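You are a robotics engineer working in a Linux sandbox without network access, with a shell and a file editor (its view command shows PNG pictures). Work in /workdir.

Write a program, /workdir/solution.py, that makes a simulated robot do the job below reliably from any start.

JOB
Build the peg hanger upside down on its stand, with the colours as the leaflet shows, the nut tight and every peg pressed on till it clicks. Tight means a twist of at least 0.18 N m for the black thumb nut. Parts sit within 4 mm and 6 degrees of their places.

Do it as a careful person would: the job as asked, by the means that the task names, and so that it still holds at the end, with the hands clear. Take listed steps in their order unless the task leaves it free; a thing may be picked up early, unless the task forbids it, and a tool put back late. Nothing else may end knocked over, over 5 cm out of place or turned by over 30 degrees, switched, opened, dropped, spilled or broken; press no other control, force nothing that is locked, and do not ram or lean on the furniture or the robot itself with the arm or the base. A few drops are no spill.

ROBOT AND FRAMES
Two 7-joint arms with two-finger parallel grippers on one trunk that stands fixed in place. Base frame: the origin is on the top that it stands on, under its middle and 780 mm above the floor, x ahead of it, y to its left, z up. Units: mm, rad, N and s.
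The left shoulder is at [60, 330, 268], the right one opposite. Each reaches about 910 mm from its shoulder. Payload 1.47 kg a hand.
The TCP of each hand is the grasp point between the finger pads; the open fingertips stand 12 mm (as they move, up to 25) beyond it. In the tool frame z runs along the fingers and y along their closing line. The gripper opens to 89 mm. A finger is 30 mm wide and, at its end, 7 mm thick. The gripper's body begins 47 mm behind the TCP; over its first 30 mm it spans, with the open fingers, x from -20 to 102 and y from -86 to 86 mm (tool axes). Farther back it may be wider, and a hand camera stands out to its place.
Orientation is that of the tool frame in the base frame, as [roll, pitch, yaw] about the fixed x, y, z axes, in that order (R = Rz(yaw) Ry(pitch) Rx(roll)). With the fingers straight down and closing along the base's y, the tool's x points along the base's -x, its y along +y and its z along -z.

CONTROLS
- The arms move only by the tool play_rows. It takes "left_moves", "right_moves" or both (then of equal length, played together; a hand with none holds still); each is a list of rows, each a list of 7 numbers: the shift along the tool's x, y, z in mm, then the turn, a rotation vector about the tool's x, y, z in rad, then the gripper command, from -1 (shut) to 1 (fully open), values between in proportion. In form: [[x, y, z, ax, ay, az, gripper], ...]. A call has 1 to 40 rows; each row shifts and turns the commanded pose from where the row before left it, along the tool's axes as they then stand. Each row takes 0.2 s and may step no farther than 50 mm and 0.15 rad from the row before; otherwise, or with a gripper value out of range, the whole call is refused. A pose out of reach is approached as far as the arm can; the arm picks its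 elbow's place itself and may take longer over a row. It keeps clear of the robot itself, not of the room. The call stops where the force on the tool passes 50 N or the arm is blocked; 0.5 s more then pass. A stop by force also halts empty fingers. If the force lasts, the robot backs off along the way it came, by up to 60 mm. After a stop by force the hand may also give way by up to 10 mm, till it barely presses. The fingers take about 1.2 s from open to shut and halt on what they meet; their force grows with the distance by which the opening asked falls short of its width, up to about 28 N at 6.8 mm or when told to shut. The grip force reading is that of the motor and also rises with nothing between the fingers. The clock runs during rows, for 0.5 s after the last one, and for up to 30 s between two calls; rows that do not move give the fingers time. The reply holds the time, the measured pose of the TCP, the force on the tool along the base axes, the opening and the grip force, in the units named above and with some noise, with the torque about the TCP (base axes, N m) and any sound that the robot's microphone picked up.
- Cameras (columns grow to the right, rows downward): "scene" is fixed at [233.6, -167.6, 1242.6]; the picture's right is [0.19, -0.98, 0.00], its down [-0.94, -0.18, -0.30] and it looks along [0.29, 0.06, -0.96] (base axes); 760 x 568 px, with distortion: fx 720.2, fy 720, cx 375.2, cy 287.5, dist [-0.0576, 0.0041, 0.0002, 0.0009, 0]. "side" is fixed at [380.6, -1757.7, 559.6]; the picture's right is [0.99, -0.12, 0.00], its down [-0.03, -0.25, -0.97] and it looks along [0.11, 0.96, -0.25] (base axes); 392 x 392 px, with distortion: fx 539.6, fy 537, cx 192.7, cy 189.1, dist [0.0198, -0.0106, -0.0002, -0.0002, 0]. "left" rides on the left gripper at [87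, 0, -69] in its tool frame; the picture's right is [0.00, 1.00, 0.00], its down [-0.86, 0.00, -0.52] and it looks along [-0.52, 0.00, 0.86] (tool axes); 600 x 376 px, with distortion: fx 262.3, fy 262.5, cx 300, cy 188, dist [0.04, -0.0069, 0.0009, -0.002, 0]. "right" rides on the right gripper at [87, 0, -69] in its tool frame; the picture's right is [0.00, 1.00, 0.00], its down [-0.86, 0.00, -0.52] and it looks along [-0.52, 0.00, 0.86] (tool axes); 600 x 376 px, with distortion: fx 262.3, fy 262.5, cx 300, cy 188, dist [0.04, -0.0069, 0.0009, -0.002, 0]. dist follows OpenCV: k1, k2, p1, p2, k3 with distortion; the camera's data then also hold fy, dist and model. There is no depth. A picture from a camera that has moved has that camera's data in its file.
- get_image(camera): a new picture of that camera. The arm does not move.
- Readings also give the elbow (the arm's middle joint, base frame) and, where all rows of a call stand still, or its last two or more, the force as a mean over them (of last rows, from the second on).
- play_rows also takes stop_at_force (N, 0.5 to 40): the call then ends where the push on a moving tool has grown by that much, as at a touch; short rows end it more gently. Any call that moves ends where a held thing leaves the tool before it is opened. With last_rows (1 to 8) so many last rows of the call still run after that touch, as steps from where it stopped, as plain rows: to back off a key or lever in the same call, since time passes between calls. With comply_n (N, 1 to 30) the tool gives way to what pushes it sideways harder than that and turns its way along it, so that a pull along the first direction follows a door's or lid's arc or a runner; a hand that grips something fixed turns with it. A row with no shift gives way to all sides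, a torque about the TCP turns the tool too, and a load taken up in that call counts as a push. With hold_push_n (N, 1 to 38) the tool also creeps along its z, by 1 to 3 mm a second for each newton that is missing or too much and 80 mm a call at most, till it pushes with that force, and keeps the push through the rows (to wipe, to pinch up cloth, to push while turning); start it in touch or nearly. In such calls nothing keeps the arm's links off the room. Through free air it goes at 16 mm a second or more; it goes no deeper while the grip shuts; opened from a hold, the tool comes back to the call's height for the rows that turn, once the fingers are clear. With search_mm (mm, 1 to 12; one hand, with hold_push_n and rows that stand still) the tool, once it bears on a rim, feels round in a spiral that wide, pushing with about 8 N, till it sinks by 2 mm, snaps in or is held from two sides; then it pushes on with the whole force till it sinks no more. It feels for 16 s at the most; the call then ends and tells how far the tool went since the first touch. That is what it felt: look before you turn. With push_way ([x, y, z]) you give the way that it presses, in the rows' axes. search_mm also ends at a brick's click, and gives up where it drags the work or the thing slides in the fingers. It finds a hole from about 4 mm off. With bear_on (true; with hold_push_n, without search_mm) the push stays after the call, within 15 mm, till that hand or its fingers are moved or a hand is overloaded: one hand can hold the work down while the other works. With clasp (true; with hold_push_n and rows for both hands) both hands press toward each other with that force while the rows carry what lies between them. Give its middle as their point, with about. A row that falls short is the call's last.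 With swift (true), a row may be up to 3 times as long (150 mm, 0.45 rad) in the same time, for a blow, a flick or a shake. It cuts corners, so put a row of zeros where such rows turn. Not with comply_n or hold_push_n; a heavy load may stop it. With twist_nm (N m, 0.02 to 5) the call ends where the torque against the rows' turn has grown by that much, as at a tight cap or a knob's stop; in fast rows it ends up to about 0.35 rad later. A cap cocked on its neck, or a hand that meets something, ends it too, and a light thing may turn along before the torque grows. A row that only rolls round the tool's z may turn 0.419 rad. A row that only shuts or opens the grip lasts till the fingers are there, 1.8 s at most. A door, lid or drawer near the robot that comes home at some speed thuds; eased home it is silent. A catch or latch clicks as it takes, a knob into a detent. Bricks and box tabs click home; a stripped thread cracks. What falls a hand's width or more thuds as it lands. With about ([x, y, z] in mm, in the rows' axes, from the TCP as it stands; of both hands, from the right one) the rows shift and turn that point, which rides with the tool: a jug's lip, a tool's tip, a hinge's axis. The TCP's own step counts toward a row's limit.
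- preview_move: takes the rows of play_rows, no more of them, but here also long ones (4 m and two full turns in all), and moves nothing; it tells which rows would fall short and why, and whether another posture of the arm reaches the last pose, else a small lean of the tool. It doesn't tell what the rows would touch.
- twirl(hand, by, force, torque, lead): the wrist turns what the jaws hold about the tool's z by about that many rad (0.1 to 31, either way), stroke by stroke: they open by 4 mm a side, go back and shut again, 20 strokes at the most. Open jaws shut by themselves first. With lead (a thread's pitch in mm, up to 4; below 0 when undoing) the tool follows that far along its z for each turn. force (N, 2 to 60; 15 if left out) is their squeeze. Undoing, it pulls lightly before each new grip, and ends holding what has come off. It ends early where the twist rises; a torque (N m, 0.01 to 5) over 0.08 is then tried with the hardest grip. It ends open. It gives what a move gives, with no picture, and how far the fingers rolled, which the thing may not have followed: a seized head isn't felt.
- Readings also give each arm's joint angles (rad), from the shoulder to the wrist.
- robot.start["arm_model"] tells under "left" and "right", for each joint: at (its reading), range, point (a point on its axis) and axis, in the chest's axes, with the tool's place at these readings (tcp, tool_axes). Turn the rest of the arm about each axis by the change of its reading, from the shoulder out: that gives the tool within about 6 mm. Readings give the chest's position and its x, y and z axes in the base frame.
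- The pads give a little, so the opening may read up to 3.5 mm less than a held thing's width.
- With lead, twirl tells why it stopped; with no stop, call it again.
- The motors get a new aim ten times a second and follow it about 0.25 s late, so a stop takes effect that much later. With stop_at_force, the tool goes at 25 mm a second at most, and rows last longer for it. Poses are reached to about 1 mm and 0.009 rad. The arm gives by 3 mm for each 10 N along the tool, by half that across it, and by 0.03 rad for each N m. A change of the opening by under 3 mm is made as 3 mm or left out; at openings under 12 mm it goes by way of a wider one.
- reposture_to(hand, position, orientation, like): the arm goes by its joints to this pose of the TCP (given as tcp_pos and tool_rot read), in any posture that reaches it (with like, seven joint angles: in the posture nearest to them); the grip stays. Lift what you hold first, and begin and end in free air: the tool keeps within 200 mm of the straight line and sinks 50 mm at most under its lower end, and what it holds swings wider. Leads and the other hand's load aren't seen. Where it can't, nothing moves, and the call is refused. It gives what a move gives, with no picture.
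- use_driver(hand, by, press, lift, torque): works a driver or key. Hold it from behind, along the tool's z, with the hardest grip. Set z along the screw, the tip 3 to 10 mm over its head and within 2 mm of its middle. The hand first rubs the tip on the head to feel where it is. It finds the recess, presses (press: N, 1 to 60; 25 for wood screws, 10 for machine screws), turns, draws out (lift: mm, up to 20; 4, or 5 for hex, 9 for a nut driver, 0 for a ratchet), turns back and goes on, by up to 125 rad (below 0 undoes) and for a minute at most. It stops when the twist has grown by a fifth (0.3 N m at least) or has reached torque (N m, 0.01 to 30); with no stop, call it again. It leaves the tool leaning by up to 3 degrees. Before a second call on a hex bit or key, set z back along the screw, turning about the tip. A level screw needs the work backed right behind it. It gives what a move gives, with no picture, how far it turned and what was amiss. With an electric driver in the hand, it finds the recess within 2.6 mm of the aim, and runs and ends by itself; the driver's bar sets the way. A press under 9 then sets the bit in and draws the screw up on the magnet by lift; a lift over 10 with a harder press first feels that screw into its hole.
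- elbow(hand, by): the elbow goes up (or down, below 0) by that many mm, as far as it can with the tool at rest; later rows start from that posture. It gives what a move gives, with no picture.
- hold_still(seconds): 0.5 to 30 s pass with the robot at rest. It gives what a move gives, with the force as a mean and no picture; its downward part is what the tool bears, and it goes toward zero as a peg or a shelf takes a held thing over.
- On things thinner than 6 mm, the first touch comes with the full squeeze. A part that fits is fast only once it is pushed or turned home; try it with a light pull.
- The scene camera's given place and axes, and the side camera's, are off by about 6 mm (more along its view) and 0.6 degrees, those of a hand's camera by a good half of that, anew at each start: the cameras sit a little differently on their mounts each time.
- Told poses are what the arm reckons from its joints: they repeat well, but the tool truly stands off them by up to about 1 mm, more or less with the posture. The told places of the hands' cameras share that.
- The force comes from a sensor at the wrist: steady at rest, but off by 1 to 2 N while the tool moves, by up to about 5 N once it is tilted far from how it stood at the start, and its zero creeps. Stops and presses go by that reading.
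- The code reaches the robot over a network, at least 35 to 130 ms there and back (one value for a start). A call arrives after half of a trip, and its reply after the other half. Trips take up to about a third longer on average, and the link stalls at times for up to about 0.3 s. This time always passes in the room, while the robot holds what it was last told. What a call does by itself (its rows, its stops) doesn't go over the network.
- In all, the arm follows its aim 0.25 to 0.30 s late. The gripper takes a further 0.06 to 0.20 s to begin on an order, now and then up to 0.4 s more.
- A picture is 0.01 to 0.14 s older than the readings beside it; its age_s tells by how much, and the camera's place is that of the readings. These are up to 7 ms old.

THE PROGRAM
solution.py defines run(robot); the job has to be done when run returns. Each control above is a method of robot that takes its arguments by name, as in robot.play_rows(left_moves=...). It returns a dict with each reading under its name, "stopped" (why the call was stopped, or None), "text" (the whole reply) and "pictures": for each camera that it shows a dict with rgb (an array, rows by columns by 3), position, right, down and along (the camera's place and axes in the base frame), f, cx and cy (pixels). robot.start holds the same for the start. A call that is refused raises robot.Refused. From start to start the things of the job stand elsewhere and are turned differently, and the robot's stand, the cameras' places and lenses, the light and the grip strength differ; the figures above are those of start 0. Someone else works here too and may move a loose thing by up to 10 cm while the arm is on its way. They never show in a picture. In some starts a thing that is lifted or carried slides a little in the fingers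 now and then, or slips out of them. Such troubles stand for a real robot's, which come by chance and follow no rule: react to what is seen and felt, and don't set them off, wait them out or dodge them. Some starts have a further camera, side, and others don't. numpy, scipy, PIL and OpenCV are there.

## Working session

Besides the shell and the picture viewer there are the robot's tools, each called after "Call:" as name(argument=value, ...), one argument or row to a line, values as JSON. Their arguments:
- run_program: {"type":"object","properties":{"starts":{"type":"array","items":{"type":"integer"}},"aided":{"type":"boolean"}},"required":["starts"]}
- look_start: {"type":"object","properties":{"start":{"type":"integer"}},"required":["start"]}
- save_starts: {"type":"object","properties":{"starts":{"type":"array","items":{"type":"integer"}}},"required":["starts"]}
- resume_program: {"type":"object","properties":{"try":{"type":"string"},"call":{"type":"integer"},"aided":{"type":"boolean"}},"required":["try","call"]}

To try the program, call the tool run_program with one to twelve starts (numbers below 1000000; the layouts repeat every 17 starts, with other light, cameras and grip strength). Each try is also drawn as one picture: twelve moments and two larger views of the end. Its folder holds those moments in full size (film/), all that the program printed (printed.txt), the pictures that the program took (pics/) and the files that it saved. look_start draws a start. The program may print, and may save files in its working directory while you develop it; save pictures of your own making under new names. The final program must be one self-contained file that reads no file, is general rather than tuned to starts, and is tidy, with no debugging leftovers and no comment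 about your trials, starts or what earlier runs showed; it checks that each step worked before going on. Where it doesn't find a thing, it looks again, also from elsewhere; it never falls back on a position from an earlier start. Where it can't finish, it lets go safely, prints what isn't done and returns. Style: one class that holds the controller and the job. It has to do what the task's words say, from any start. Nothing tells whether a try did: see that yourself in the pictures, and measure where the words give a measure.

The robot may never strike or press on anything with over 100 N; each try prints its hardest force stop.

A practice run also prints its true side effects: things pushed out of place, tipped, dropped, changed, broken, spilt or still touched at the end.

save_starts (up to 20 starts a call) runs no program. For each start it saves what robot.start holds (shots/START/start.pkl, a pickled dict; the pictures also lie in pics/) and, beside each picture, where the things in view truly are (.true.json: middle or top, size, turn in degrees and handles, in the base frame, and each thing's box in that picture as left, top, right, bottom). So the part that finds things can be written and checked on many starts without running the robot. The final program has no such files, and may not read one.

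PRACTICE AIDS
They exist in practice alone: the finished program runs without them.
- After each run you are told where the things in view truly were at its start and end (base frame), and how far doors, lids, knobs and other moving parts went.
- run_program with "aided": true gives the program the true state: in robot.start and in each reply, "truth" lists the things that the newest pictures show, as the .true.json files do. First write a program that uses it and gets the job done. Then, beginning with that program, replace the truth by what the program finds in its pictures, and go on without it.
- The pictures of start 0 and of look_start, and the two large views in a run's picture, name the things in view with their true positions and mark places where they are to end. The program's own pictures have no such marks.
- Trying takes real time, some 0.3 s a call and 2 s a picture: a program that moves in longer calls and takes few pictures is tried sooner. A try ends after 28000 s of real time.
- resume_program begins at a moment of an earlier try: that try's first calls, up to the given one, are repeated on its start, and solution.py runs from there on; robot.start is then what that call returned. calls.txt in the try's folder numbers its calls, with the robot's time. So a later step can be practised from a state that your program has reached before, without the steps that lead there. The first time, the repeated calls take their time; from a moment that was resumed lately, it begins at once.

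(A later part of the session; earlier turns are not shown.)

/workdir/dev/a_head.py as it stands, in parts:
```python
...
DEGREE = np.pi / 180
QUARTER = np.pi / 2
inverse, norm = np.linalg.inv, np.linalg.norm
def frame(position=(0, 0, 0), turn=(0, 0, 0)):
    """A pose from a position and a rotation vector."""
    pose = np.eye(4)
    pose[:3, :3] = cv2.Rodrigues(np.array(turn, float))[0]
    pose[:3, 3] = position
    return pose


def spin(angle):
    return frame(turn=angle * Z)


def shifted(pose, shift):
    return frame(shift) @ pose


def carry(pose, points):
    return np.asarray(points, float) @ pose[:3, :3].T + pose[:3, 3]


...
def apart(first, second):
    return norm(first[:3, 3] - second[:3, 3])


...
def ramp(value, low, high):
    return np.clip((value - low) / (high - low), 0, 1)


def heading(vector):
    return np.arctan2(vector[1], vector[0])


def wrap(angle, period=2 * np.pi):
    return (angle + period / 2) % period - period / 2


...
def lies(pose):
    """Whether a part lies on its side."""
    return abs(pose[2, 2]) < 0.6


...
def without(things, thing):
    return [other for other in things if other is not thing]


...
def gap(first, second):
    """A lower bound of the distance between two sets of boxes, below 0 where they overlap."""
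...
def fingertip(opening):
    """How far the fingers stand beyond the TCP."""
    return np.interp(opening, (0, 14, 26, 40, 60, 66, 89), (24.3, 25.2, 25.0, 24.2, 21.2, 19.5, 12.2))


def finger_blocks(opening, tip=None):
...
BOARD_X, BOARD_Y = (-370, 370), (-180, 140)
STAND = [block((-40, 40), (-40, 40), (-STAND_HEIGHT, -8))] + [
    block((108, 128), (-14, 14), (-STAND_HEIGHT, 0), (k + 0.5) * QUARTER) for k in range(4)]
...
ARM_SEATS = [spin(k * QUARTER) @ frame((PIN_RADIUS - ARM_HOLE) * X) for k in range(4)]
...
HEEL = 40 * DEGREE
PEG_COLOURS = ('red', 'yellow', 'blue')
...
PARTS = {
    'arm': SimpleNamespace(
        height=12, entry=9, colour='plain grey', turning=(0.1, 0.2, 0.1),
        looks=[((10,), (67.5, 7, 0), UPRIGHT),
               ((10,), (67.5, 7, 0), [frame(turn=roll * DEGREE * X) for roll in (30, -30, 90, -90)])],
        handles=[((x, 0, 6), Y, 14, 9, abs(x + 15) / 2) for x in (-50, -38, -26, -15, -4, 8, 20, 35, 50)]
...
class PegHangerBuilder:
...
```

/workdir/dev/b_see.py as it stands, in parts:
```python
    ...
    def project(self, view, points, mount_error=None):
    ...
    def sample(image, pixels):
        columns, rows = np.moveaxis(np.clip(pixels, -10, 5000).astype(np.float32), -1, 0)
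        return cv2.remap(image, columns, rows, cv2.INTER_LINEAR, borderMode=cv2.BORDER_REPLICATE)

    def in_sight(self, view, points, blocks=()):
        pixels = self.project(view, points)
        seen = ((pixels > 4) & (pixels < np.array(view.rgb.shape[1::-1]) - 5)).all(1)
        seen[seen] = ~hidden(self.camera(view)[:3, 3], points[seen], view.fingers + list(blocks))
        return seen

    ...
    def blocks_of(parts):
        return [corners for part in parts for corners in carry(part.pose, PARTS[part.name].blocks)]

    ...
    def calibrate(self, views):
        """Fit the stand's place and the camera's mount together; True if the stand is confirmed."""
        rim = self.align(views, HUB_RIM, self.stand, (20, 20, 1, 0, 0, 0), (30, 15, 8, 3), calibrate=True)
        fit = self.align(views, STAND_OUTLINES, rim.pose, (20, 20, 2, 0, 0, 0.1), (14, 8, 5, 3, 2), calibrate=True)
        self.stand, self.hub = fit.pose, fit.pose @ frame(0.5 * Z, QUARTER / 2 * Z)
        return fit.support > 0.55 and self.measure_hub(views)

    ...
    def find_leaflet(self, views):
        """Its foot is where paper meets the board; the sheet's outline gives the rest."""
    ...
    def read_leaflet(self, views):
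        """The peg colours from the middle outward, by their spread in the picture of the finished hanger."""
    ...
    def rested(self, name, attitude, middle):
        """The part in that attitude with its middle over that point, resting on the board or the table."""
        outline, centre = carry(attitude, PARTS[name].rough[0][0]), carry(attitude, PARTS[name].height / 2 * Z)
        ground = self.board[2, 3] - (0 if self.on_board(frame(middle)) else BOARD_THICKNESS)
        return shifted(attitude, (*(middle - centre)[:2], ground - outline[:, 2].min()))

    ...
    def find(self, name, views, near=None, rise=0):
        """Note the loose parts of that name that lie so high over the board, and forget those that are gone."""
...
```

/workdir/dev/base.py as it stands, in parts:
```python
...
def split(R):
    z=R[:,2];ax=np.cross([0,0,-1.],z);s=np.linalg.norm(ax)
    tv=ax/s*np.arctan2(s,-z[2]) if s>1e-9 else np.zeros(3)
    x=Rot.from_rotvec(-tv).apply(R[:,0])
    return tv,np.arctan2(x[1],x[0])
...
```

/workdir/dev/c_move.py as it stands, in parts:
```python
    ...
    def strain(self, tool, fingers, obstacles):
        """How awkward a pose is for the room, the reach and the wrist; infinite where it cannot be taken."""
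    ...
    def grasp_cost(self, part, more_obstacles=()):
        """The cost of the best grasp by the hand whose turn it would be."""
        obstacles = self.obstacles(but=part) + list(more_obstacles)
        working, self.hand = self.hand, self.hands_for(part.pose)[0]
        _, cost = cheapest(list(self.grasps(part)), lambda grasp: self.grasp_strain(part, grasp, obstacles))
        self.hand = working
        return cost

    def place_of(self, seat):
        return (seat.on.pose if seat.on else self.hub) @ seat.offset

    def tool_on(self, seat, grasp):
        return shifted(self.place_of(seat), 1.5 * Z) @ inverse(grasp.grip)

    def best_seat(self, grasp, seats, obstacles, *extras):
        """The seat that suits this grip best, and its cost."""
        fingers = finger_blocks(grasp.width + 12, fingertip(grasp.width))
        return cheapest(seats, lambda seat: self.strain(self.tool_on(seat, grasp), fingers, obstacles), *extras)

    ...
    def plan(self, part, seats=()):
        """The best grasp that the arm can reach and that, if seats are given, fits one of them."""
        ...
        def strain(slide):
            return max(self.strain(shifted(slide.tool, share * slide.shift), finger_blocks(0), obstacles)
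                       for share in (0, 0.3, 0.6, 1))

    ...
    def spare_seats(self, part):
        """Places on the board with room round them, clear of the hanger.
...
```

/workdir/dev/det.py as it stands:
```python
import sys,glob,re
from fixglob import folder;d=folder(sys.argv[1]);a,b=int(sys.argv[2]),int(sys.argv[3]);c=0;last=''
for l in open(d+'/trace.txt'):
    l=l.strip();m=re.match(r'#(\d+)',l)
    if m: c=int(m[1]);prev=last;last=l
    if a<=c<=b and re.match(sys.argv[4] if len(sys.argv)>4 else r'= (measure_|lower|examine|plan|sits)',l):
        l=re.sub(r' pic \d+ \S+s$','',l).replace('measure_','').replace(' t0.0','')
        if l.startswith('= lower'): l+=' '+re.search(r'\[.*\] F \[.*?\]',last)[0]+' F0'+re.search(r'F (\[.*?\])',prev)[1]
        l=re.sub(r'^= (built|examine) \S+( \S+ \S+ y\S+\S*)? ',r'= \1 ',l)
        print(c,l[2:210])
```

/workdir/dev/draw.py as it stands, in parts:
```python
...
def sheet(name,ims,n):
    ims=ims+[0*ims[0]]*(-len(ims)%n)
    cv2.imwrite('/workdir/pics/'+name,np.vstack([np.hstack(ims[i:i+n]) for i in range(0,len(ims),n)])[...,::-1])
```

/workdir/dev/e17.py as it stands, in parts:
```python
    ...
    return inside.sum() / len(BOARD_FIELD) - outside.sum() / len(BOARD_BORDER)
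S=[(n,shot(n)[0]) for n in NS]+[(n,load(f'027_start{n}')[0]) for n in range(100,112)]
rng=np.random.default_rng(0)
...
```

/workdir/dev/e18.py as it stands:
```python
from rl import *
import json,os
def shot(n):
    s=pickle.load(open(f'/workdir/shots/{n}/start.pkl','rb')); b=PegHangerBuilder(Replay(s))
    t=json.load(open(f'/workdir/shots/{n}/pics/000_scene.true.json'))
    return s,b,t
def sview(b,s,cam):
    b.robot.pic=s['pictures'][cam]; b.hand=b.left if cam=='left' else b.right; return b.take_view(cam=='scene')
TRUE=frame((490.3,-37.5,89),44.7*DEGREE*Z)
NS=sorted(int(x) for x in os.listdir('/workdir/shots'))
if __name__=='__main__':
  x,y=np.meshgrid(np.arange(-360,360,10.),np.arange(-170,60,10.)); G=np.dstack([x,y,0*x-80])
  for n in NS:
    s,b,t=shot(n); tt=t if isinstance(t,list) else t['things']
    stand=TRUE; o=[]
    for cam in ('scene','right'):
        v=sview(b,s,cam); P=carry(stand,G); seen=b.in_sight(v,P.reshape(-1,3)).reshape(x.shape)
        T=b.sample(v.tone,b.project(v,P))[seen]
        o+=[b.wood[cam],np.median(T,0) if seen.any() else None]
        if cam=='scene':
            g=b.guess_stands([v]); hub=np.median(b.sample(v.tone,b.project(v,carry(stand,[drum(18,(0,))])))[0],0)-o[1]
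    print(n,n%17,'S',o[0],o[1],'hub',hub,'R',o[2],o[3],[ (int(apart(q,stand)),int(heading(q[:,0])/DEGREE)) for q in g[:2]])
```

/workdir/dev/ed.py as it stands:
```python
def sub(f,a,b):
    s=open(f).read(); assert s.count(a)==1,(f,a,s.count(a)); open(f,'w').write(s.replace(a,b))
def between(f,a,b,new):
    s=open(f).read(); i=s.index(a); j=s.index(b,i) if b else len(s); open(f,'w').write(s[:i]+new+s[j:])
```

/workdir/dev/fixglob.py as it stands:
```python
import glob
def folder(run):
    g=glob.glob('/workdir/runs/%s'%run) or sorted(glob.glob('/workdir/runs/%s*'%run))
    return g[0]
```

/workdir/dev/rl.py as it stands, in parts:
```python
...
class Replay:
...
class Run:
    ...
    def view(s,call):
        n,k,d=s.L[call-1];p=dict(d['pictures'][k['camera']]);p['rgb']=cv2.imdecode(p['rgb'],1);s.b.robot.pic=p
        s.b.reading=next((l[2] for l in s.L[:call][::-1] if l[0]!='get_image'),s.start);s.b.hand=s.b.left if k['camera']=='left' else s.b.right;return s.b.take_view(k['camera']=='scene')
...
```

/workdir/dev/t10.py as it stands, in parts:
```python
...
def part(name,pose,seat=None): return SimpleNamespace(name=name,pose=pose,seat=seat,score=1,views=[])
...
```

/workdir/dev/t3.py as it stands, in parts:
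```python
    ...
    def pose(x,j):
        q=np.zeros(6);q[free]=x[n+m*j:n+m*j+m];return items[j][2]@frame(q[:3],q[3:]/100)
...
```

View /workdir/runs/027_start109/pics/000_scene.png

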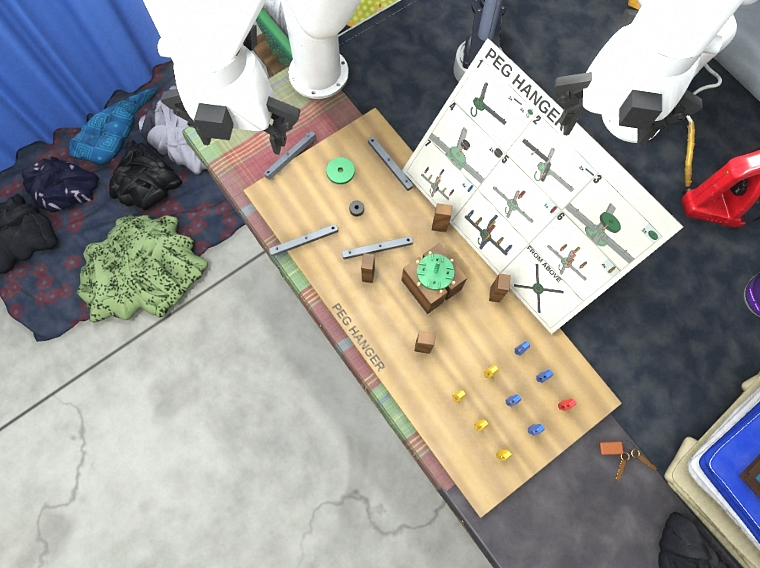

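```bash
cd /workdir/dev; cat > e19.py <<'E'
from e18 import *
import time
def state(n):
    s,b,t=shot(n); tt=t if isinstance(t,list) else t['things']
    b.stand=TRUE; b.hub=TRUE@spin(QUARTER/2); b.hand=b.right; b.aim=b.tool
    b.leaflet=LEAF
    b.needed.update(red=1,yellow=4,blue=4)
    for q in tt:
        name={'grey hanger arm':'arm','green clamp disc':'disc','black thumb nut':'nut'}.get(q['name']) or (q['name'].split()[0] if 'swivel' in q['name'] else None)
        if name: b.loose.append(SimpleNamespace(name=name,pose=frame((*q['centre'][:2],9),q['yaw']*DEGREE*Z),tilt=q['tilt']))
    return b
LEAF=Run('027_start100').state(0).leaflet
if __name__=='__main__':
  for n in range(200,217):
    b=state(n); arms=b.blocks_of(SimpleNamespace(name='arm',pose=b.hub@o) for o in ARM_SEATS); o=[]
    for p in list(b.loose):
        if p.name in PEG_COLOURS: continue
        c0,c1=b.grasp_cost(p),b.grasp_cost(p,arms)
        if c1>max(45,c0+10) or p is b.loose[0]:
            keep=b.loose; b.loose=without(keep,p); t=time.time(); S=b.spare_seats(p); t=time.time()-t; b.loose=keep
            o.append('%s %.0f>%.0f seats %d best %.0f %.1fs'%(p.name,c0,c1,len(S),min([s.cost for s in S] or [-1]),t))
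    print(n%17,len(b.loose),' | '.join(o))
E
python e19.py; grep -c preview ../runs/027_start109/trace.txt; tail -22 ../runs/027_start109/trace.txt | cut -c1-200
```

```text
13 15 arm 22>28 seats 30 best 18 0.1s
14 15 arm 45>45 seats 24 best 17 0.1s
15 15 arm 45>45 seats 34 best 37 0.1s | arm 39>118 seats 30 best 37 0.1s
16 15 arm 12>24 seats 22 best 37 0.1s
0 15 arm 51>89 seats 26 best 33 0.1s | arm 36>49 seats 30 best 17 0.1s
1 15 arm 41>52 seats 26 best 34 0.1s
2 15 arm 52>52 seats 20 best 37 0.1s
3 15 arm 45>45 seats 28 best 35 0.1s | arm 117>147 seats 28 best 35 0.1s
4 15 arm 45>45 seats 26 best 37 0.1s | arm 51>123 seats 20 best 37 0.1s
5 15 arm 45>45 seats 26 best 34 0.1s
6 15 arm 35>35 seats 34 best 23 0.1s | nut 85>inf seats 208 best 22 0.3s
7 15 arm 45>45 seats 16 best 40 0.1s | arm 21>62 seats 14 best 40 0.1s
8 15 arm 18>18 seats 34 best 27 0.1s
9 15 arm 3>3 seats 32 best 20 0.1s
10 15 arm 45>45 seats 22 best 37 0.1s
11 15 arm 46>46 seats 18 best 37 0.1s
12 15 arm 56>111 seats 18 best 35 0.1s
0
    #57 play_ t151 r [430.2, -131.6, 53.2] F [-0.1, 0.2, 0.4] w 27.7 j 1.4 0.3 -0.9 2.4 0.4 0.6 -1.7 
    #58 play_ t153 r [430.3, -132.0, 35.0] F [-0.1, -0.4, 0.2] w 27.7 j 1.4 0.3 -0.9 2.4 0.5 0.6 -1.8 
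    #59 play_ t155 r [430.2, -132.1, 35.0] F [-0.1, -0.2, 0.2] w 14.0 j 1.4 0.3 -0.9 2.4 0.5 0.6 -1.8 
    #61 play_ t156 r [429.9, -131.6, 46.6] F [0.2, -0.2, 0.1] w 14.0 j 1.4 0.3 -0.9 2.4 0.4 0.6 -1.8 
    #62 play_ t158 r [430.3, -132.0, 99.8] F [0.4, -0.2, 0.2] w 14.0 j 1.5 0.1 -1.0 2.4 0.1 0.7 -1.6 
 < pick -> True  pic 22 0.3s
 > put_aside call 62
> put_aside call 62
  #63 play_ t162 r [424.9, -118.6, 49.5] F [0.1, -0.2, 0.2] w 14.0 j 1.5 0.3 -0.9 2.4 0.4 0.6 -1.7 
  #64 play_ t163 r [424.8, -118.4, 43.7] F [0.0, -0.2, 0.2] w 14.0 j 1.4 0.3 -0.9 2.4 0.4 0.6 -1.8 
  #65 play_ t164 r [424.8, -118.5, 39.9] F [-0.1, 0.0, 0.3] w 14.0 j 1.4 0.3 -0.9 2.4 0.5 0.6 -1.8 
  #66 play_ t166 r [424.8, -117.9, 36.2] F [0.3, 0.1, 0.1] w 14.0 j 1.4 0.3 -0.9 2.4 0.5 0.6 -1.8 
  #67 play_ t167 r [425.3, -118.1, 35.0] F [0.2, -0.4, 0.9] w 14.0 j 1.4 0.3 -0.8 2.4 0.5 0.6 -1.8 stopped in row 4 (right hand): touch
= lower P(430.3 -132.0 8.5 y-68.1 t0.1) -> -0.38  pic 22 0.0s
  #68 play_ t169 r [425.2, -118.1, 35.0] F [0.1, -0.2, 0.3] w 25.9 j 1.4 0.3 -0.8 2.4 0.5 0.6 -1.8 
  #69 play_ t170 r [425.4, -118.5, 54.9] F [0.4, 0.0, 0.0] w 25.9 j 1.5 0.3 -0.9 2.4 0.4 0.6 -1.7 
  #70 play_ t172 r [424.9, -119.2, 110.1] F [0.0, -0.2, 0.1] w 25.9 j 1.6 0.0 -1.0 2.4 0.1 0.7 -1.5 
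= release -> armP(430.8 -131.8 8.2 y-67.7 t0.2)s1.03  pic 22 0.0s
> park call 70
   #71 play_ t177 r [497.9, -531.7, 406.7] F [0.1, -0.1, 0.1] w 88.9 j 0.8 0.2 -1.4 1.5 0.2 1.6 -0.1 
 = travel T(499.9 -530.2 408.0 y-24.4 p0 r-0) -> True  pic 22 0.0s
< park -> None  pic 22 0.0s
```

```bash
cd /workdir/dev; python - <<'E'
from ed import *
between('c_move.py',"    def spare_seats(",None,'''    def spare_seats(self, part):
        """Places on the board, the best of them with room round them and clear of the hanger.

        A part that lay is stood up, or else laid down again; an arm is heeled over, with room for the lower finger.
        """
        corners, obstacles, seats = PARTS[part.name].blocks, self.obstacles(), []
        attitudes, lift = [np.eye(4)], 0
        if lies(part.pose) and part.name == 'arm':
            attitudes, lift = [frame(turn=HEEL * np.sign(part.pose[2, 1]) * X)], 4.5
        elif lies(part.pose):
            attitudes.append(part.pose)
        turns = np.radians(range(0, 360, 30 if part.name == 'arm' else 45))
        for x, y, turn, attitude in itertools.product(range(-320, 321, 32), range(-150, 61, 30), turns, attitudes):
            place = self.rested(part.name, self.board @ spin(turn) @ attitude, carry(self.board, (x, y, 0)))
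            outline = carry(inverse(self.board) @ place, corners[0])[:, :2]
            if abs(outline[:, 0]).max() < BOARD_X[1] - 15 and outline[:, 1].min() > BOARD_Y[0] + 15:
                room = gap(carry(place, corners), obstacles)
                cost = 100 - 2 * room + 150 * ramp(room, 13, 4) + apart(place, self.tool) / 20 + 300 * lies(place)
                cost += 600 * ramp(norm(outline, axis=1).min(), 175, 110)
                if room > 4:
                    on = SimpleNamespace(pose=shifted(place, lift * Z))
                    seats.append(SimpleNamespace(cost=cost, on=on, offset=np.eye(4)))
        return seats
''')
E
cat > e20.py <<'E'
from e19 import *
for n in range(200,217):
    b=state(n); arms=b.blocks_of(SimpleNamespace(name='arm',pose=b.hub@o) for o in ARM_SEATS); o=[]
    for p in list(b.loose):
        if p.name in PEG_COLOURS: continue
        c0,c1=b.grasp_cost(p),b.grasp_cost(p,arms)
        if c1>max(45,c0+10) or p is b.loose[0]:
            g=b.plan(p); p.grip,p.width=g.grip,g.width; b.reading=dict(b.reading); b.reading['right_tcp_pos']=(p.pose@inverse(g.grip))[:3,3]
            keep=b.loose; b.loose=without(keep,p); t=time.time(); S=b.spare_seats(p); t=time.time()-t
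            s,c=b.best_seat(p,S,b.obstacles()); P=inverse(b.board)@b.place_of(s)
            fin=finger_blocks(p.width+12,fingertip(p.width)); ok=sorted(q.cost+b.strain(b.tool_on(q,p),fin,b.obstacles()) for q in S if q.cost<250)
            q=SimpleNamespace(name=p.name,pose=b.place_of(s))
            o.append('%s %.0f>%.0f seats %d ok %d best %.0f at %s y%.0f then %.0f>%.0f %.1fs'%(p.name,c0,c1,len(S),np.sum(np.array(ok)<250),c,P[:2,3].round(),heading(P[:,0])/DEGREE,b.grasp_cost(q),b.grasp_cost(q,arms),t)); b.loose=keep
    print(n%17,' | '.join(o))
E
python e20.py
```

```text
13 arm 22>28 seats 314 ok 51 best 4 at [-224. -120.] y30 then 2>2 0.5s
14 arm 45>45 seats 300 ok 42 best 12 at [-256. -150.] y-0 then 11>11 0.5s
15 arm 45>45 seats 310 ok 46 best 17 at [-224. -120.] y30 then 3>3 0.5s | arm 39>118 seats 374 ok 45 best 15 at [-224. -120.] y30 then 3>3 0.5s
16 arm 12>24 seats 306 ok 57 best 14 at [-224. -120.] y-150 then 1>1 0.6s
0 arm 51>89 seats 292 ok 47 best 38 at [-224. -120.] y30 then 3>3 0.5s | arm 36>49 seats 314 ok 43 best 4 at [-192. -150.] y180 then 0>0 0.5s
1 arm 41>52 seats 338 ok 24 best 22 at [ 192. -150.] y180 then 35>38 0.5s
2 arm 52>52 seats 284 ok 17 best 80 at [-224. -120.] y-30 then 48>48 0.5s
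3 arm 45>45 seats 404 ok 72 best 13 at [-160. -120.] y-30 then 15>15 0.5s | arm 117>147 seats 454 ok 101 best 7 at [-160. -120.] y150 then 11>18 0.5s
4 arm 45>45 seats 334 ok 53 best 23 at [-256.   60.] y-30 then 37>37 0.6s | arm 51>123 seats 372 ok 42 best 44 at [-192.  -30.] y-90 then 5>5 0.6s
5 arm 45>45 seats 288 ok 36 best 9 at [-288.  -90.] y-30 then 28>28 0.6s
6 arm 35>35 seats 376 ok 65 best 4 at [-288.   -0.] y30 then 14>14 0.6s | nut 85>inf seats 864 ok 125 best 10 at [-192.   30.] y45 then 5>5 0.5s
7 arm 45>45 seats 298 ok 32 best 53 at [-256.   60.] y-30 then 37>37 0.6s | arm 21>62 seats 358 ok 27 best 76 at [-288. -120.] y-150 then 9>9 0.6s
8 arm 18>18 seats 340 ok 48 best 2 at [-288.   60.] y150 then 18>18 0.6s
9 arm 3>3 seats 308 ok 62 best 5 at [-256. -150.] y180 then 0>0 0.6s
10 arm 45>45 seats 278 ok 31 best 54 at [-256.  -90.] y-60 then 26>26 0.6s
11 arm 46>46 seats 282 ok 21 best 37 at [-256.   60.] y-30 then 37>37 0.6s
12 arm 56>111 seats 326 ok 26 best 50 at [ 192. -150.] y180 then 35>39 0.6s
```

```bash
cd /workdir/dev; cat > e21.py <<'E'
from e18 import *
import time
def trial(n,k,gain,gamma=1):
    R=Run(f'027_start{n}'); old=R.state(0); ref=list(old.loose); refstand=old.stand.copy(); L0=old.leaflet
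    b=R.b=PegHangerBuilder(Replay(R.start)); b.stand=b.hub=shifted(TRUE,(8,-8,0))
    pics=[c for c in R.pics if R.L[c-1][1]['camera']=='right'][:11]
    get=b.robot.get_image
    def g(camera):
        p=dict(b.robot.pic); p['rgb']=np.clip(p['rgb']*np.exp([k,0,-0.8*k])*gain,0,255); return {'pictures':{camera:p}}
    b.robot.get_image=g
    vs=[R.view(c) for c in pics]
    ok=b.calibrate(vs); lf=ok and b.find_leaflet(vs); col=lf and b.read_leaflet(vs)
    if not col: print(n,k,gain,'FAIL',ok,lf,col,b.wood); return
    b.needed.update(zip(col,(1,4,4)))
    for nm in b.needed: b.find(nm,vs)
    d=[min(norm(np.array(t['centre'][:2])-p.pose[:2,3]) for t in R.L[pics[0]-1][2]['truth']+R.L[R.pics[0]-1][2]['truth'] if p.name in t['name']) for p in b.loose]
    print(n,k,gain,b.wood['right'],col,'stand',(b.stand-refstand)[:3,3].round(1),'leaf %.0f'%apart(L0,b.leaflet),len(b.loose),'d %.1f'%max(d),'min',' '.join('%s%.2f'%(nm[0],min([p.score for p in b.loose if p.name==nm] or [0])) for nm in b.needed),flush=True)
for n in map(int,sys.argv[1:]):
    for k,gain in ((0,1),(0.2,1),(-0.2,1),(0.15,1.15)): trial(n,k,gain)
E
(python e21.py 100 102 104 > o1.txt &  python e21.py 106 110 111 > o2.txt; wait); cat o1.txt o2.txt | sed 's/  */ /g'
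```

```text
100 0 1 [ 0.16 -0.28 5. ] ('red', 'yellow', 'blue') stand [ 0. 0. -0.] leaf 0 15 d 3.7 min a0.93 d1.01 n0.97 r0.92 y0.92 b0.95
100 0.2 1 [ 0.35 -0.43 5. ] ('red', 'yellow', 'blue') stand [0. 0. 0.] leaf 0 15 d 3.7 min a0.94 d1.03 n0.99 r0.97 y0.93 b0.96
100 -0.2 1 [-0.03 -0.13 5. ] ('red', 'yellow', 'blue') stand [-0. -0. 0.] leaf 0 15 d 3.6 min a0.93 d0.99 n0.95 r0.90 y0.94 b0.93
100 0.15 1.15 [ 0.31 -0.4 5.14] ('red', 'yellow', 'blue') stand [0. 0. 0.] leaf 0 15 d 3.7 min a0.94 d1.03 n0.99 r0.91 y0.93 b0.96
102 0 1 [ 0.19 -0.28 5.2 ] ('red', 'yellow', 'blue') stand [ 0. 0. -0.] leaf 0 14 d 1.1 min a1.01 d1.00 n0.00 r0.93 y0.89 b0.97
102 0.2 1 [ 0.34 -0.43 5.2 ] ('red', 'yellow', 'blue') stand [-0. 0. -0.1] leaf 0 14 d 1.3 min a1.00 d1.00 n0.00 r0.96 y0.89 b0.97
102 -0.2 1 [-0.01 -0.13 5.2 ] ('red', 'yellow', 'blue') stand [-0. -0. 0.] leaf 0 14 d 1.1 min a1.01 d0.98 n0.00 r0.93 y0.89 b0.97
102 0.15 1.15 [ 0.21 -0.4 5.34] ('red', 'yellow', 'blue') stand [-0. 0. 0.] leaf 0 14 d 0.9 min a1.01 d0.99 n0.00 r0.95 y0.89 b0.97
104 0 1 [ 0.16 -0.31 5.18] ('red', 'yellow', 'blue') stand [ 0. -0. 0.] leaf 0 15 d 2.6 min a0.99 d1.06 n0.90 r0.97 y0.99 b0.97
104 0.2 1 [ 0.35 -0.46 5.18] ('red', 'yellow', 'blue') stand [ 0. 0. -0.] leaf 0 15 d 2.5 min a0.99 d1.06 n1.06 r0.97 y0.96 b0.98
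104 -0.2 1 [-0.03 -0.16 5.18] ('red', 'yellow', 'blue') stand [-0. -0. 0.] leaf 0 15 d 2.7 min a0.99 d1.05 n0.94 r0.97 y0.98 b0.95
104 0.15 1.15 [ 0.23 -0.43 5.31] ('red', 'yellow', 'blue') stand [ 0. 0. -0.] leaf 0 15 d 2.6 min a1.01 d1.06 n1.03 r0.97 y0.97 b0.98
106 0 1 [ 0.18 -0.3 5.17] ('red', 'yellow', 'blue') stand [ 0. -0. 0.] leaf 0 15 d 2.0 min a1.00 d1.02 n1.00 r1.00 y0.96 b0.95
106 0.2 1 [ 0.37 -0.45 5.17] ('red', 'yellow', 'blue') stand [0. 0. 0.] leaf 0 15 d 2.0 min a0.99 d1.02 n1.01 r1.03 y0.94 b0.98
106 -0.2 1 [-0.01 -0.15 5.17] ('red', 'yellow', 'blue') stand [-0. 0. 0.] leaf 0 15 d 2.0 min a0.99 d1.02 n1.00 r1.03 y0.97 b0.94
106 0.15 1.15 [ 0.25 -0.42 5.3 ] ('red', 'yellow', 'blue') stand [-0. -0. 0.] leaf 0 15 d 1.9 min a1.01 d1.03 n1.00 r1.05 y0.96 b0.99
110 0 1 [ 0.18 -0.3 5.17] ('red', 'yellow', 'blue') stand [ 0. -0. 0.] leaf 0 15 d 0.7 min a1.02 d1.04 n0.99 r0.97 y0.94 b0.94
110 0.2 1 [ 0.36 -0.45 5.17] ('red', 'yellow', 'blue') stand [-0. -0. 0.] leaf 0 15 d 0.7 min a1.02 d1.05 n1.00 r0.97 y0.94 b0.95
110 -0.2 1 [-0.01 -0.15 5.17] ('red', 'yellow', 'blue') stand [-0. -0. 0.] leaf 0 15 d 0.7 min a1.02 d1.02 n0.98 r0.97 y0.96 b0.94
110 0.15 1.15 [ 0.24 -0.42 5.3 ] ('red', 'yellow', 'blue') stand [-0. -0. 0.] leaf 0 15 d 0.7 min a1.02 d0.98 n0.99 r0.96 y0.99 b0.97
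111 0 1 [ 0.24 -0.31 5.18] ('red', 'yellow', 'blue') stand [-0. -0. 0.] leaf 0 15 d 2.1 min a1.01 d1.02 n1.05 r0.90 y0.93 b0.98
111 0.2 1 [ 0.38 -0.46 5.18] ('red', 'yellow', 'blue') stand [-0. 0. -0.] leaf 0 15 d 2.1 min a1.02 d1.02 n1.05 r0.94 y0.91 b0.98
111 -0.2 1 [ 0.05 -0.16 5.18] ('red', 'blue', 'yellow') stand [ 0. -0. 0.] leaf 0 15 d 2.1 min a1.01 d1.01 n1.02 r0.93 b0.98 y0.95
111 0.15 1.15 [ 0.25 -0.43 5.31] ('red', 'yellow', 'blue') stand [ 0. 0. -0.] leaf 0 15 d 2.1 min a1.01 d1.02 n0.97 r0.95 y0.94 b0.99
```

```bash
cd /workdir/dev; cat sm.py | head -50; for n in 100 101 102 104 105 106 107 108 110 111; do :; done; python sm.py 027 2>&1 | cut -c1-260 | head -90
```

```text
"""sm.py RUN...: a compact account of each try"""
import sys,glob,re,os
for run in sys.argv[1:]:
  for d in glob.glob('/workdir/runs/%s'%run) or sorted(glob.glob('/workdir/runs/%s*'%run)):
    o=[];print('==',d.split('/')[-1],open(d+'/printed.txt').read().strip().replace('\n',' / ')[-400:]);st=False;sk=''
    for l in open(d+'/trace.txt'):
        l=l.strip()
        m=re.match(r'> (mount|tighten|put_aside|hunt|straighten|press_from_above|slide_out)\S* ?(\w*).*call (\d+)',l)
        if m:
            if m[1] in('mount','tighten','straighten'): o.append('| %s@%s:'%(m[2] if m[1]=='mount' else m[1][:8],m[3]))
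            else: o.append(m[1].upper()+'@'+m[3])
            if m[1]=='straighten': st=True;o.append(sk)
        elif l.startswith('< straighten'): st=False;o.append(l.split()[3][0]+tr)
        elif l.startswith('skews'):
            sk=re.sub(r'\s+',' ',re.search(r'\[.*?\] stray \S+ hub \[.*?\]',l)[0]).replace('stray ','').replace(' hub ','');tr=' true'+' '.join(re.findall(r', (-?\d+)\)',l))+' h'+l.split()[-1]
            if st: o.append(sk)
        elif l.startswith('= plan '):
            m=re.search(r'grasp\(c(\d+) o(\d+) .* p(\S+) r',l)
            m=m or re.search(r'grasp\(c(\d+) o(\d+) .* (t\d+)',l)
            if not m or int(m[1])>25: o.append('g(c%s,p%s)'%(m[1],m[3]) if m else 'NG')
        elif l.startswith('DROP'): o.append('DROP:'+l.split()[2])
        elif l.startswith('> park'): o.append('~')
        elif l.startswith('> ease'): o.append('EASE')
        elif l.startswith('offset'): o.append(re.search(r'at stand \[.*?\]',l)[0])
        elif l.startswith('< pick -> False'): o.append('PICKFAIL')
        elif l.startswith('= lower'): o.append('L%.0f'%float(l.split('-> ')[1].split()[0]))
        elif l.startswith('= feel_in'): o.append('f%.0f'%float(l.split('-> ')[1].split()[0]))
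        elif l.startswith('= sits') and '-> False' in l:
            w='NOTSIT:'+re.match(r'= sits ([a-z]+)',l)[1]; o.append(w)
        elif l.startswith('= travel') and 'False' in l: o.append('TRAVELFAIL')
        elif re.match('= measure_(hub|built)',l) and '-> False' in l: o.append('no'+l.split()[1][8:])
        elif l.startswith('= measure_grip'):
            m=re.search(r'None (\S+) n(\d+) (\S+) n(\d+) slid (\[.*?\]).* d(\[.*?\])',l)
            if m:
                dd=[float(x) for x in m[6][1:-1].split()]; took=float(m[3])>float(m[1])+.15 and int(m[4])>int(m[2])+12
                if took or max(map(abs,dd))>2.5: o.append('%s(%s/%s d%s)'%('SLID' if took else 'off',m[1],m[3],dd))
        elif 'heard' in l:
            m=re.search(r'F \[\S+ \S+ (\S+)\]',l); o.append(l.split('heard: ')[1].split(' | ')[0]+'%.0f'%float(m[1]))
        elif l.startswith('< press -> False'): o.append('NOCLICK')
        elif l.startswith('= bears_twist'): o.append('twist'+l.split()[3])
        if 'leant' in l or ('out of reach' in l and ' elbow ' not in l): o.append('BAD[%s %s]'%(l.split()[0],l[-60:]))
        if l.startswith('#') and 'stopped' in l and 'touch' not in l and 'torque' not in l and 'sank' not in l and 'snap' not in l: o.append('STOP[%s %s]'%(l.split()[0],l.split('stopped')[-1].split('):')[-1][:45]))
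    print(' '.join(o))
== 027_start100 The peg hanger is built. / calls 684 pics 122 time 1567.8 cpu 46
~ ~ ~ at stand [-1.6  -0.36 -0.49] PUT_ASIDE@60 L-1 | arm@72: L5 f5 | arm@98: off(0.23/0.27 d[86.9, 0.3, -1.1]) L7 f17 off(0.05/0.14 d[74.0, 0.5, 33.0]) nohub L7 f17 off(0.05/0.12 d[73.6, 0.7, 33.0]) nohub L8 f19 off(0.05/0.13 d[73.4, 0.8, 33.5]) nohub L6 f21 
== 027_start101 The peg hanger is built. / calls 539 pics 106 time 1288.4 cpu 41
~ ~ ~ at stand [0.58 0.34 2.79] | arm@53: off(0.59/0.59 d[-0.1, -0.4, 3.7]) L-0 | arm@79: off(0.63/0.65 d[0.1, -0.0, 3.4]) L-0 | arm@104: off(0.81/0.79 d[-0.2, 0.4, 3.4]) L-1 | arm@129: g(c34,p-10) PICKFAIL g(c33,p-20) off(0.72/0.72 d[1.0, 0.5, 3.7]) L-1 | dis
== 027_start102 The peg hanger is built. / calls 579 pics 109 time 1357.3 cpu 56
~ ~ ~ at stand [-0.37 -1.34  1.42] HUNT@51 PUT_ASIDE@64 L-0 PUT_ASIDE@85 L-0 | arm@96: L-0 | arm@122: L-0 | arm@147: nohub L-0 | arm@173: g(c34,p-10) L-1 | disc@198: L-1 | nut@225: EASE L6 f6 EASE | straight@257: [-0.4 -0.4 0.8 0.6] -[-1.3 -0.2] T true-3 -3 -1
== 027_start103 Stopped: the stand and the leaflet are not to be seen. / Not done: 4 x arm not mounted, 1 x disc not mounted, 1 x nut not mounted, nut not tight, arms not lined up. / calls 77 pics 25 time 159.2 cpu 4
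~ EASE BAD[#35 rm would meet the robot's body; short by 4.0 mm and 0.0 rad)] ~
== 027_start104 The peg hanger is built. / calls 583 pics 112 time 1411.9 cpu 39
~ ~ ~ at stand [-1.12  0.9   0.88] | arm@55: L-1 | arm@80: L-1 | arm@105: g(c31,p0) EASE L-1 | arm@131: g(c28,p-10) L4 f5 | disc@157: L-0 | nut@182: L-1 | straight@206: [-0.7 1. 0.3 -0.1] -[0.1 0.5] [-0.6 0.3 0.3 -0.1] -[0.1 0.5] T true-3 -2 -2 -3 h[0.0] | tig
== 027_start105 The arm part slipped out of the fingers. / The peg hanger is built. / calls 604 pics 113 time 1416.4 cpu 55
~ ~ ~ at stand [ 0.47 -0.03 -0.4 ] g(c90,p-0) PUT_ASIDE@64 L-0 | arm@75: SLID(0.44/0.62 d[-0.0, 0.3, -2.3]) L2 | arm@101: L-0 | arm@126: thud0 STOP[#137  the held thing left the tool; the commanded ] TRAVELFAIL HUNT@137 L4 f5 | arm@165: EASE L5 f5 | disc@193: 
== 027_start106 The peg hanger is built. / calls 611 pics 112 time 1531.8 cpu 46
~ ~ ~ at stand [0.14 0.35 1.62] PUT_ASIDE@65 L-0 | arm@76: off(0.36/0.46 d[-0.3, 0.7, -4.9]) L10 f7 f0 off(0.45/0.47 d[-0.6, 0.7, -4.2]) L8 f5 | arm@112: L5 f4 | arm@139: L5 f3 | arm@165: EASE L4 f5 | disc@193: L-1 | nut@218: L-1 | straight@242: [ 0.9 -0.3 1.2
== 027_start107 The peg hanger is built. / calls 542 pics 105 time 1261.8 cpu 42
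~ ~ ~ at stand [ 0.57 -0.25 -0.14] | arm@52: L0 | arm@79: PICKFAIL nohub L-0 | arm@114: EASE L-0 | arm@141: g(c99,p-13) PICKFAIL nohub L4 f5 | disc@171: L-0 | nut@197: L6 f6 | straight@223: [ 0.5 0.9 -0.1 0.4] -[ 0. -0.1] T true-2 -1 -2 -2 h[1.0] | tighten@223
== 027_start108 The peg hanger is built. / calls 535 pics 104 time 1277.0 cpu 46
~ ~ ~ at stand [ 0.72 -0.51  1.01] PUT_ASIDE@60 L-0 | arm@71: L-1 | arm@96: L-1 | arm@121: L-1 | arm@146: g(c39,p-20) L-0 | disc@172: PICKFAIL L0 | nut@199: L-1 | straight@224: [-0.7 0.1 0.6 -0.2] -[-0.5 0.3] T true-3 -2 -2 -2 h[0.0] | tighten@224: twistTrue |
== 027_start109 Stopped: there is no room to set the arm part down. / Not done: 4 x arm not mounted, 1 x disc not mounted, 1 x nut not mounted, 1 x red not mounted, 4 x yellow not mounted, 4 x blue not mounted, nut not tight, arms not lined up. / calls 71 pics
~ ~ ~ at stand [-0.87 -1.4   1.24] PUT_ASIDE@62 PUT_ASIDE@62 L-0 ~
== 027_start110 The peg hanger is built. / calls 591 pics 112 time 1384.2 cpu 38
~ ~ ~ at stand [-0.49 -0.61  0.02] | arm@51: L-0 | arm@77: L-0 | arm@102: L-0 | arm@128: nohub L-1 | disc@153: L21 f21 | nut@178: SLID(0.10/0.49 d[-3.5, 1.9, 1.6]) nohub L3 | straight@203: [-0.3 2.2 0.4 -0.6] -[-0.2 -0.6] [-0.2 0.1 0.4 -0.7] -[ 0.2 -0.6] T tru
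== 027_start111 The peg hanger is built. / calls 507 pics 100 time 1190.7 cpu 36
~ ~ ~ at stand [-0.71 -0.76  1.74] | arm@51: L4 f5 | arm@77: L7 f8 | arm@103: nohub L-1 | arm@128: EASE L-0 | disc@155: L-1 | nut@179: L-1 | straight@204: [ 0.1 0.1 -0.3 -0.4] -[0.5 0.5] T true-2 -2 -2 -3 h[0.0] | tighten@204: twistTrue | red@237: ~ L1 snap26 
```

```bash
cd /workdir/dev; cat > e22.py <<'E'
from e18 import *
def views_of(n,k=0,gain=1,run='027'):
    R=Run(f'{run}_start{n}'); old=R.state(0); b=R.b; b.wood={}
    pics=[c for c in R.pics if R.L[c-1][1]['camera']=='right'][:11]
    def g(camera):
        p=dict(b.robot.pic); p['rgb']=np.clip(p['rgb']*np.exp([k,0,-0.8*k])*gain,0,255); return {'pictures':{camera:p}}
    b.robot.get_image=g
    return b,[R.view(c) for c in pics]
if __name__=='__main__':
  ims=[]
  for n,k in ((111,0),(111,-.2),(100,0),(102,.2)):
    b,views=views_of(n,k)
    x, y = np.meshgrid(np.arange(-66, 66, 0.7), np.arange(12, 98, 0.7))
    points, blocks = carry(b.leaflet, np.dstack([x, y, 0 * x])), list(carry(b.stand, STAND))
    hues = {'red': 0, 'yellow': -62, 'blue': 118}; row=[]
    for i,view in enumerate(views):
        seen = b.in_sight(view, points.reshape(-1, 3), blocks).reshape(x.shape)
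        if seen.mean() < 0.7: continue
        tone = b.sample(view.tone, b.project(view, points))
        red, blue, _ = cv2.split(tone - np.median(tone[seen], axis=0))
        inked = seen & (np.hypot(red, blue) > 0.22); spreads={}; M=[]
        for colour, hue in hues.items():
            match = inked & (abs(wrap(np.arctan2(blue, red) - hue * DEGREE)) < 22 * DEGREE)
            match = cv2.erode(np.uint8(match), np.ones((3, 3))) > 0; M.append(match)
            if match.sum() > 10: spreads[colour] = (int(match.sum()),int(np.ptp(np.percentile(x[match], (3, 97)))))
        print(n,k,i,'%.2f'%seen.mean(),spreads)
        row.append(np.vstack([np.uint8(b.sample(view.rgb,b.project(view,points)))[::-1],np.uint8(np.dstack(M)*255)[::-1]]))
    ims+=(row+[0*row[0]]*7)[:7]
  sheet('c9_d.png',ims,7)
E
python e22.py; python det.py 027_start100 98 190 'plan|examine|pick|lower|feel|measure_grip|insert|aside|find|hunt|sits|release' | cut -c1-250 | head -60
```

```text
111 0 2 0.88 {'red': (52, 3), 'yellow': (23, 3)}
111 0 3 0.89 {'red': (151, 4), 'yellow': (229, 54), 'blue': (76, 47)}
111 0 6 0.76 {'red': (138, 3), 'yellow': (166, 33), 'blue': (119, 56)}
111 0 7 0.89 {'red': (136, 3), 'yellow': (164, 53), 'blue': (84, 37)}
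111 0 9 0.87 {'red': (146, 4), 'yellow': (233, 54), 'blue': (134, 95)}
111 -0.2 2 0.88 {'red': (50, 3), 'yellow': (32, 3)}
111 -0.2 3 0.89 {'red': (150, 4), 'yellow': (254, 54), 'blue': (61, 18)}
111 -0.2 6 0.76 {'red': (138, 3), 'yellow': (187, 41), 'blue': (94, 56)}
111 -0.2 7 0.89 {'red': (138, 3), 'yellow': (203, 54), 'blue': (66, 20)}
111 -0.2 9 0.87 {'red': (146, 4), 'yellow': (263, 54), 'blue': (120, 94)}
100 0 2 0.88 {'red': (77, 2), 'yellow': (12, 1)}
100 0 3 0.97 {'red': (146, 4), 'yellow': (190, 54), 'blue': (145, 95)}
100 0 6 0.77 {'red': (144, 3), 'yellow': (164, 33), 'blue': (168, 57)}
100 0 7 0.81 {'red': (139, 3), 'yellow': (185, 53), 'blue': (144, 56)}
100 0 9 0.83 {'red': (139, 4), 'yellow': (219, 54), 'blue': (161, 56)}
102 0.2 2 0.87 {'red': (137, 4), 'yellow': (33, 3)}
102 0.2 3 0.76 {'red': (184, 4), 'yellow': (237, 54)}
102 0.2 5 0.78 {'red': (117, 3), 'yellow': (79, 11), 'blue': (54, 17)}
102 0.2 6 0.80 {'red': (104, 3), 'yellow': (115, 53), 'blue': (134, 57)}
102 0.2 7 0.96 {'red': (136, 3), 'yellow': (123, 53), 'blue': (132, 94)}
102 0.2 9 0.95 {'red': (210, 4), 'yellow': (98, 11)}
```

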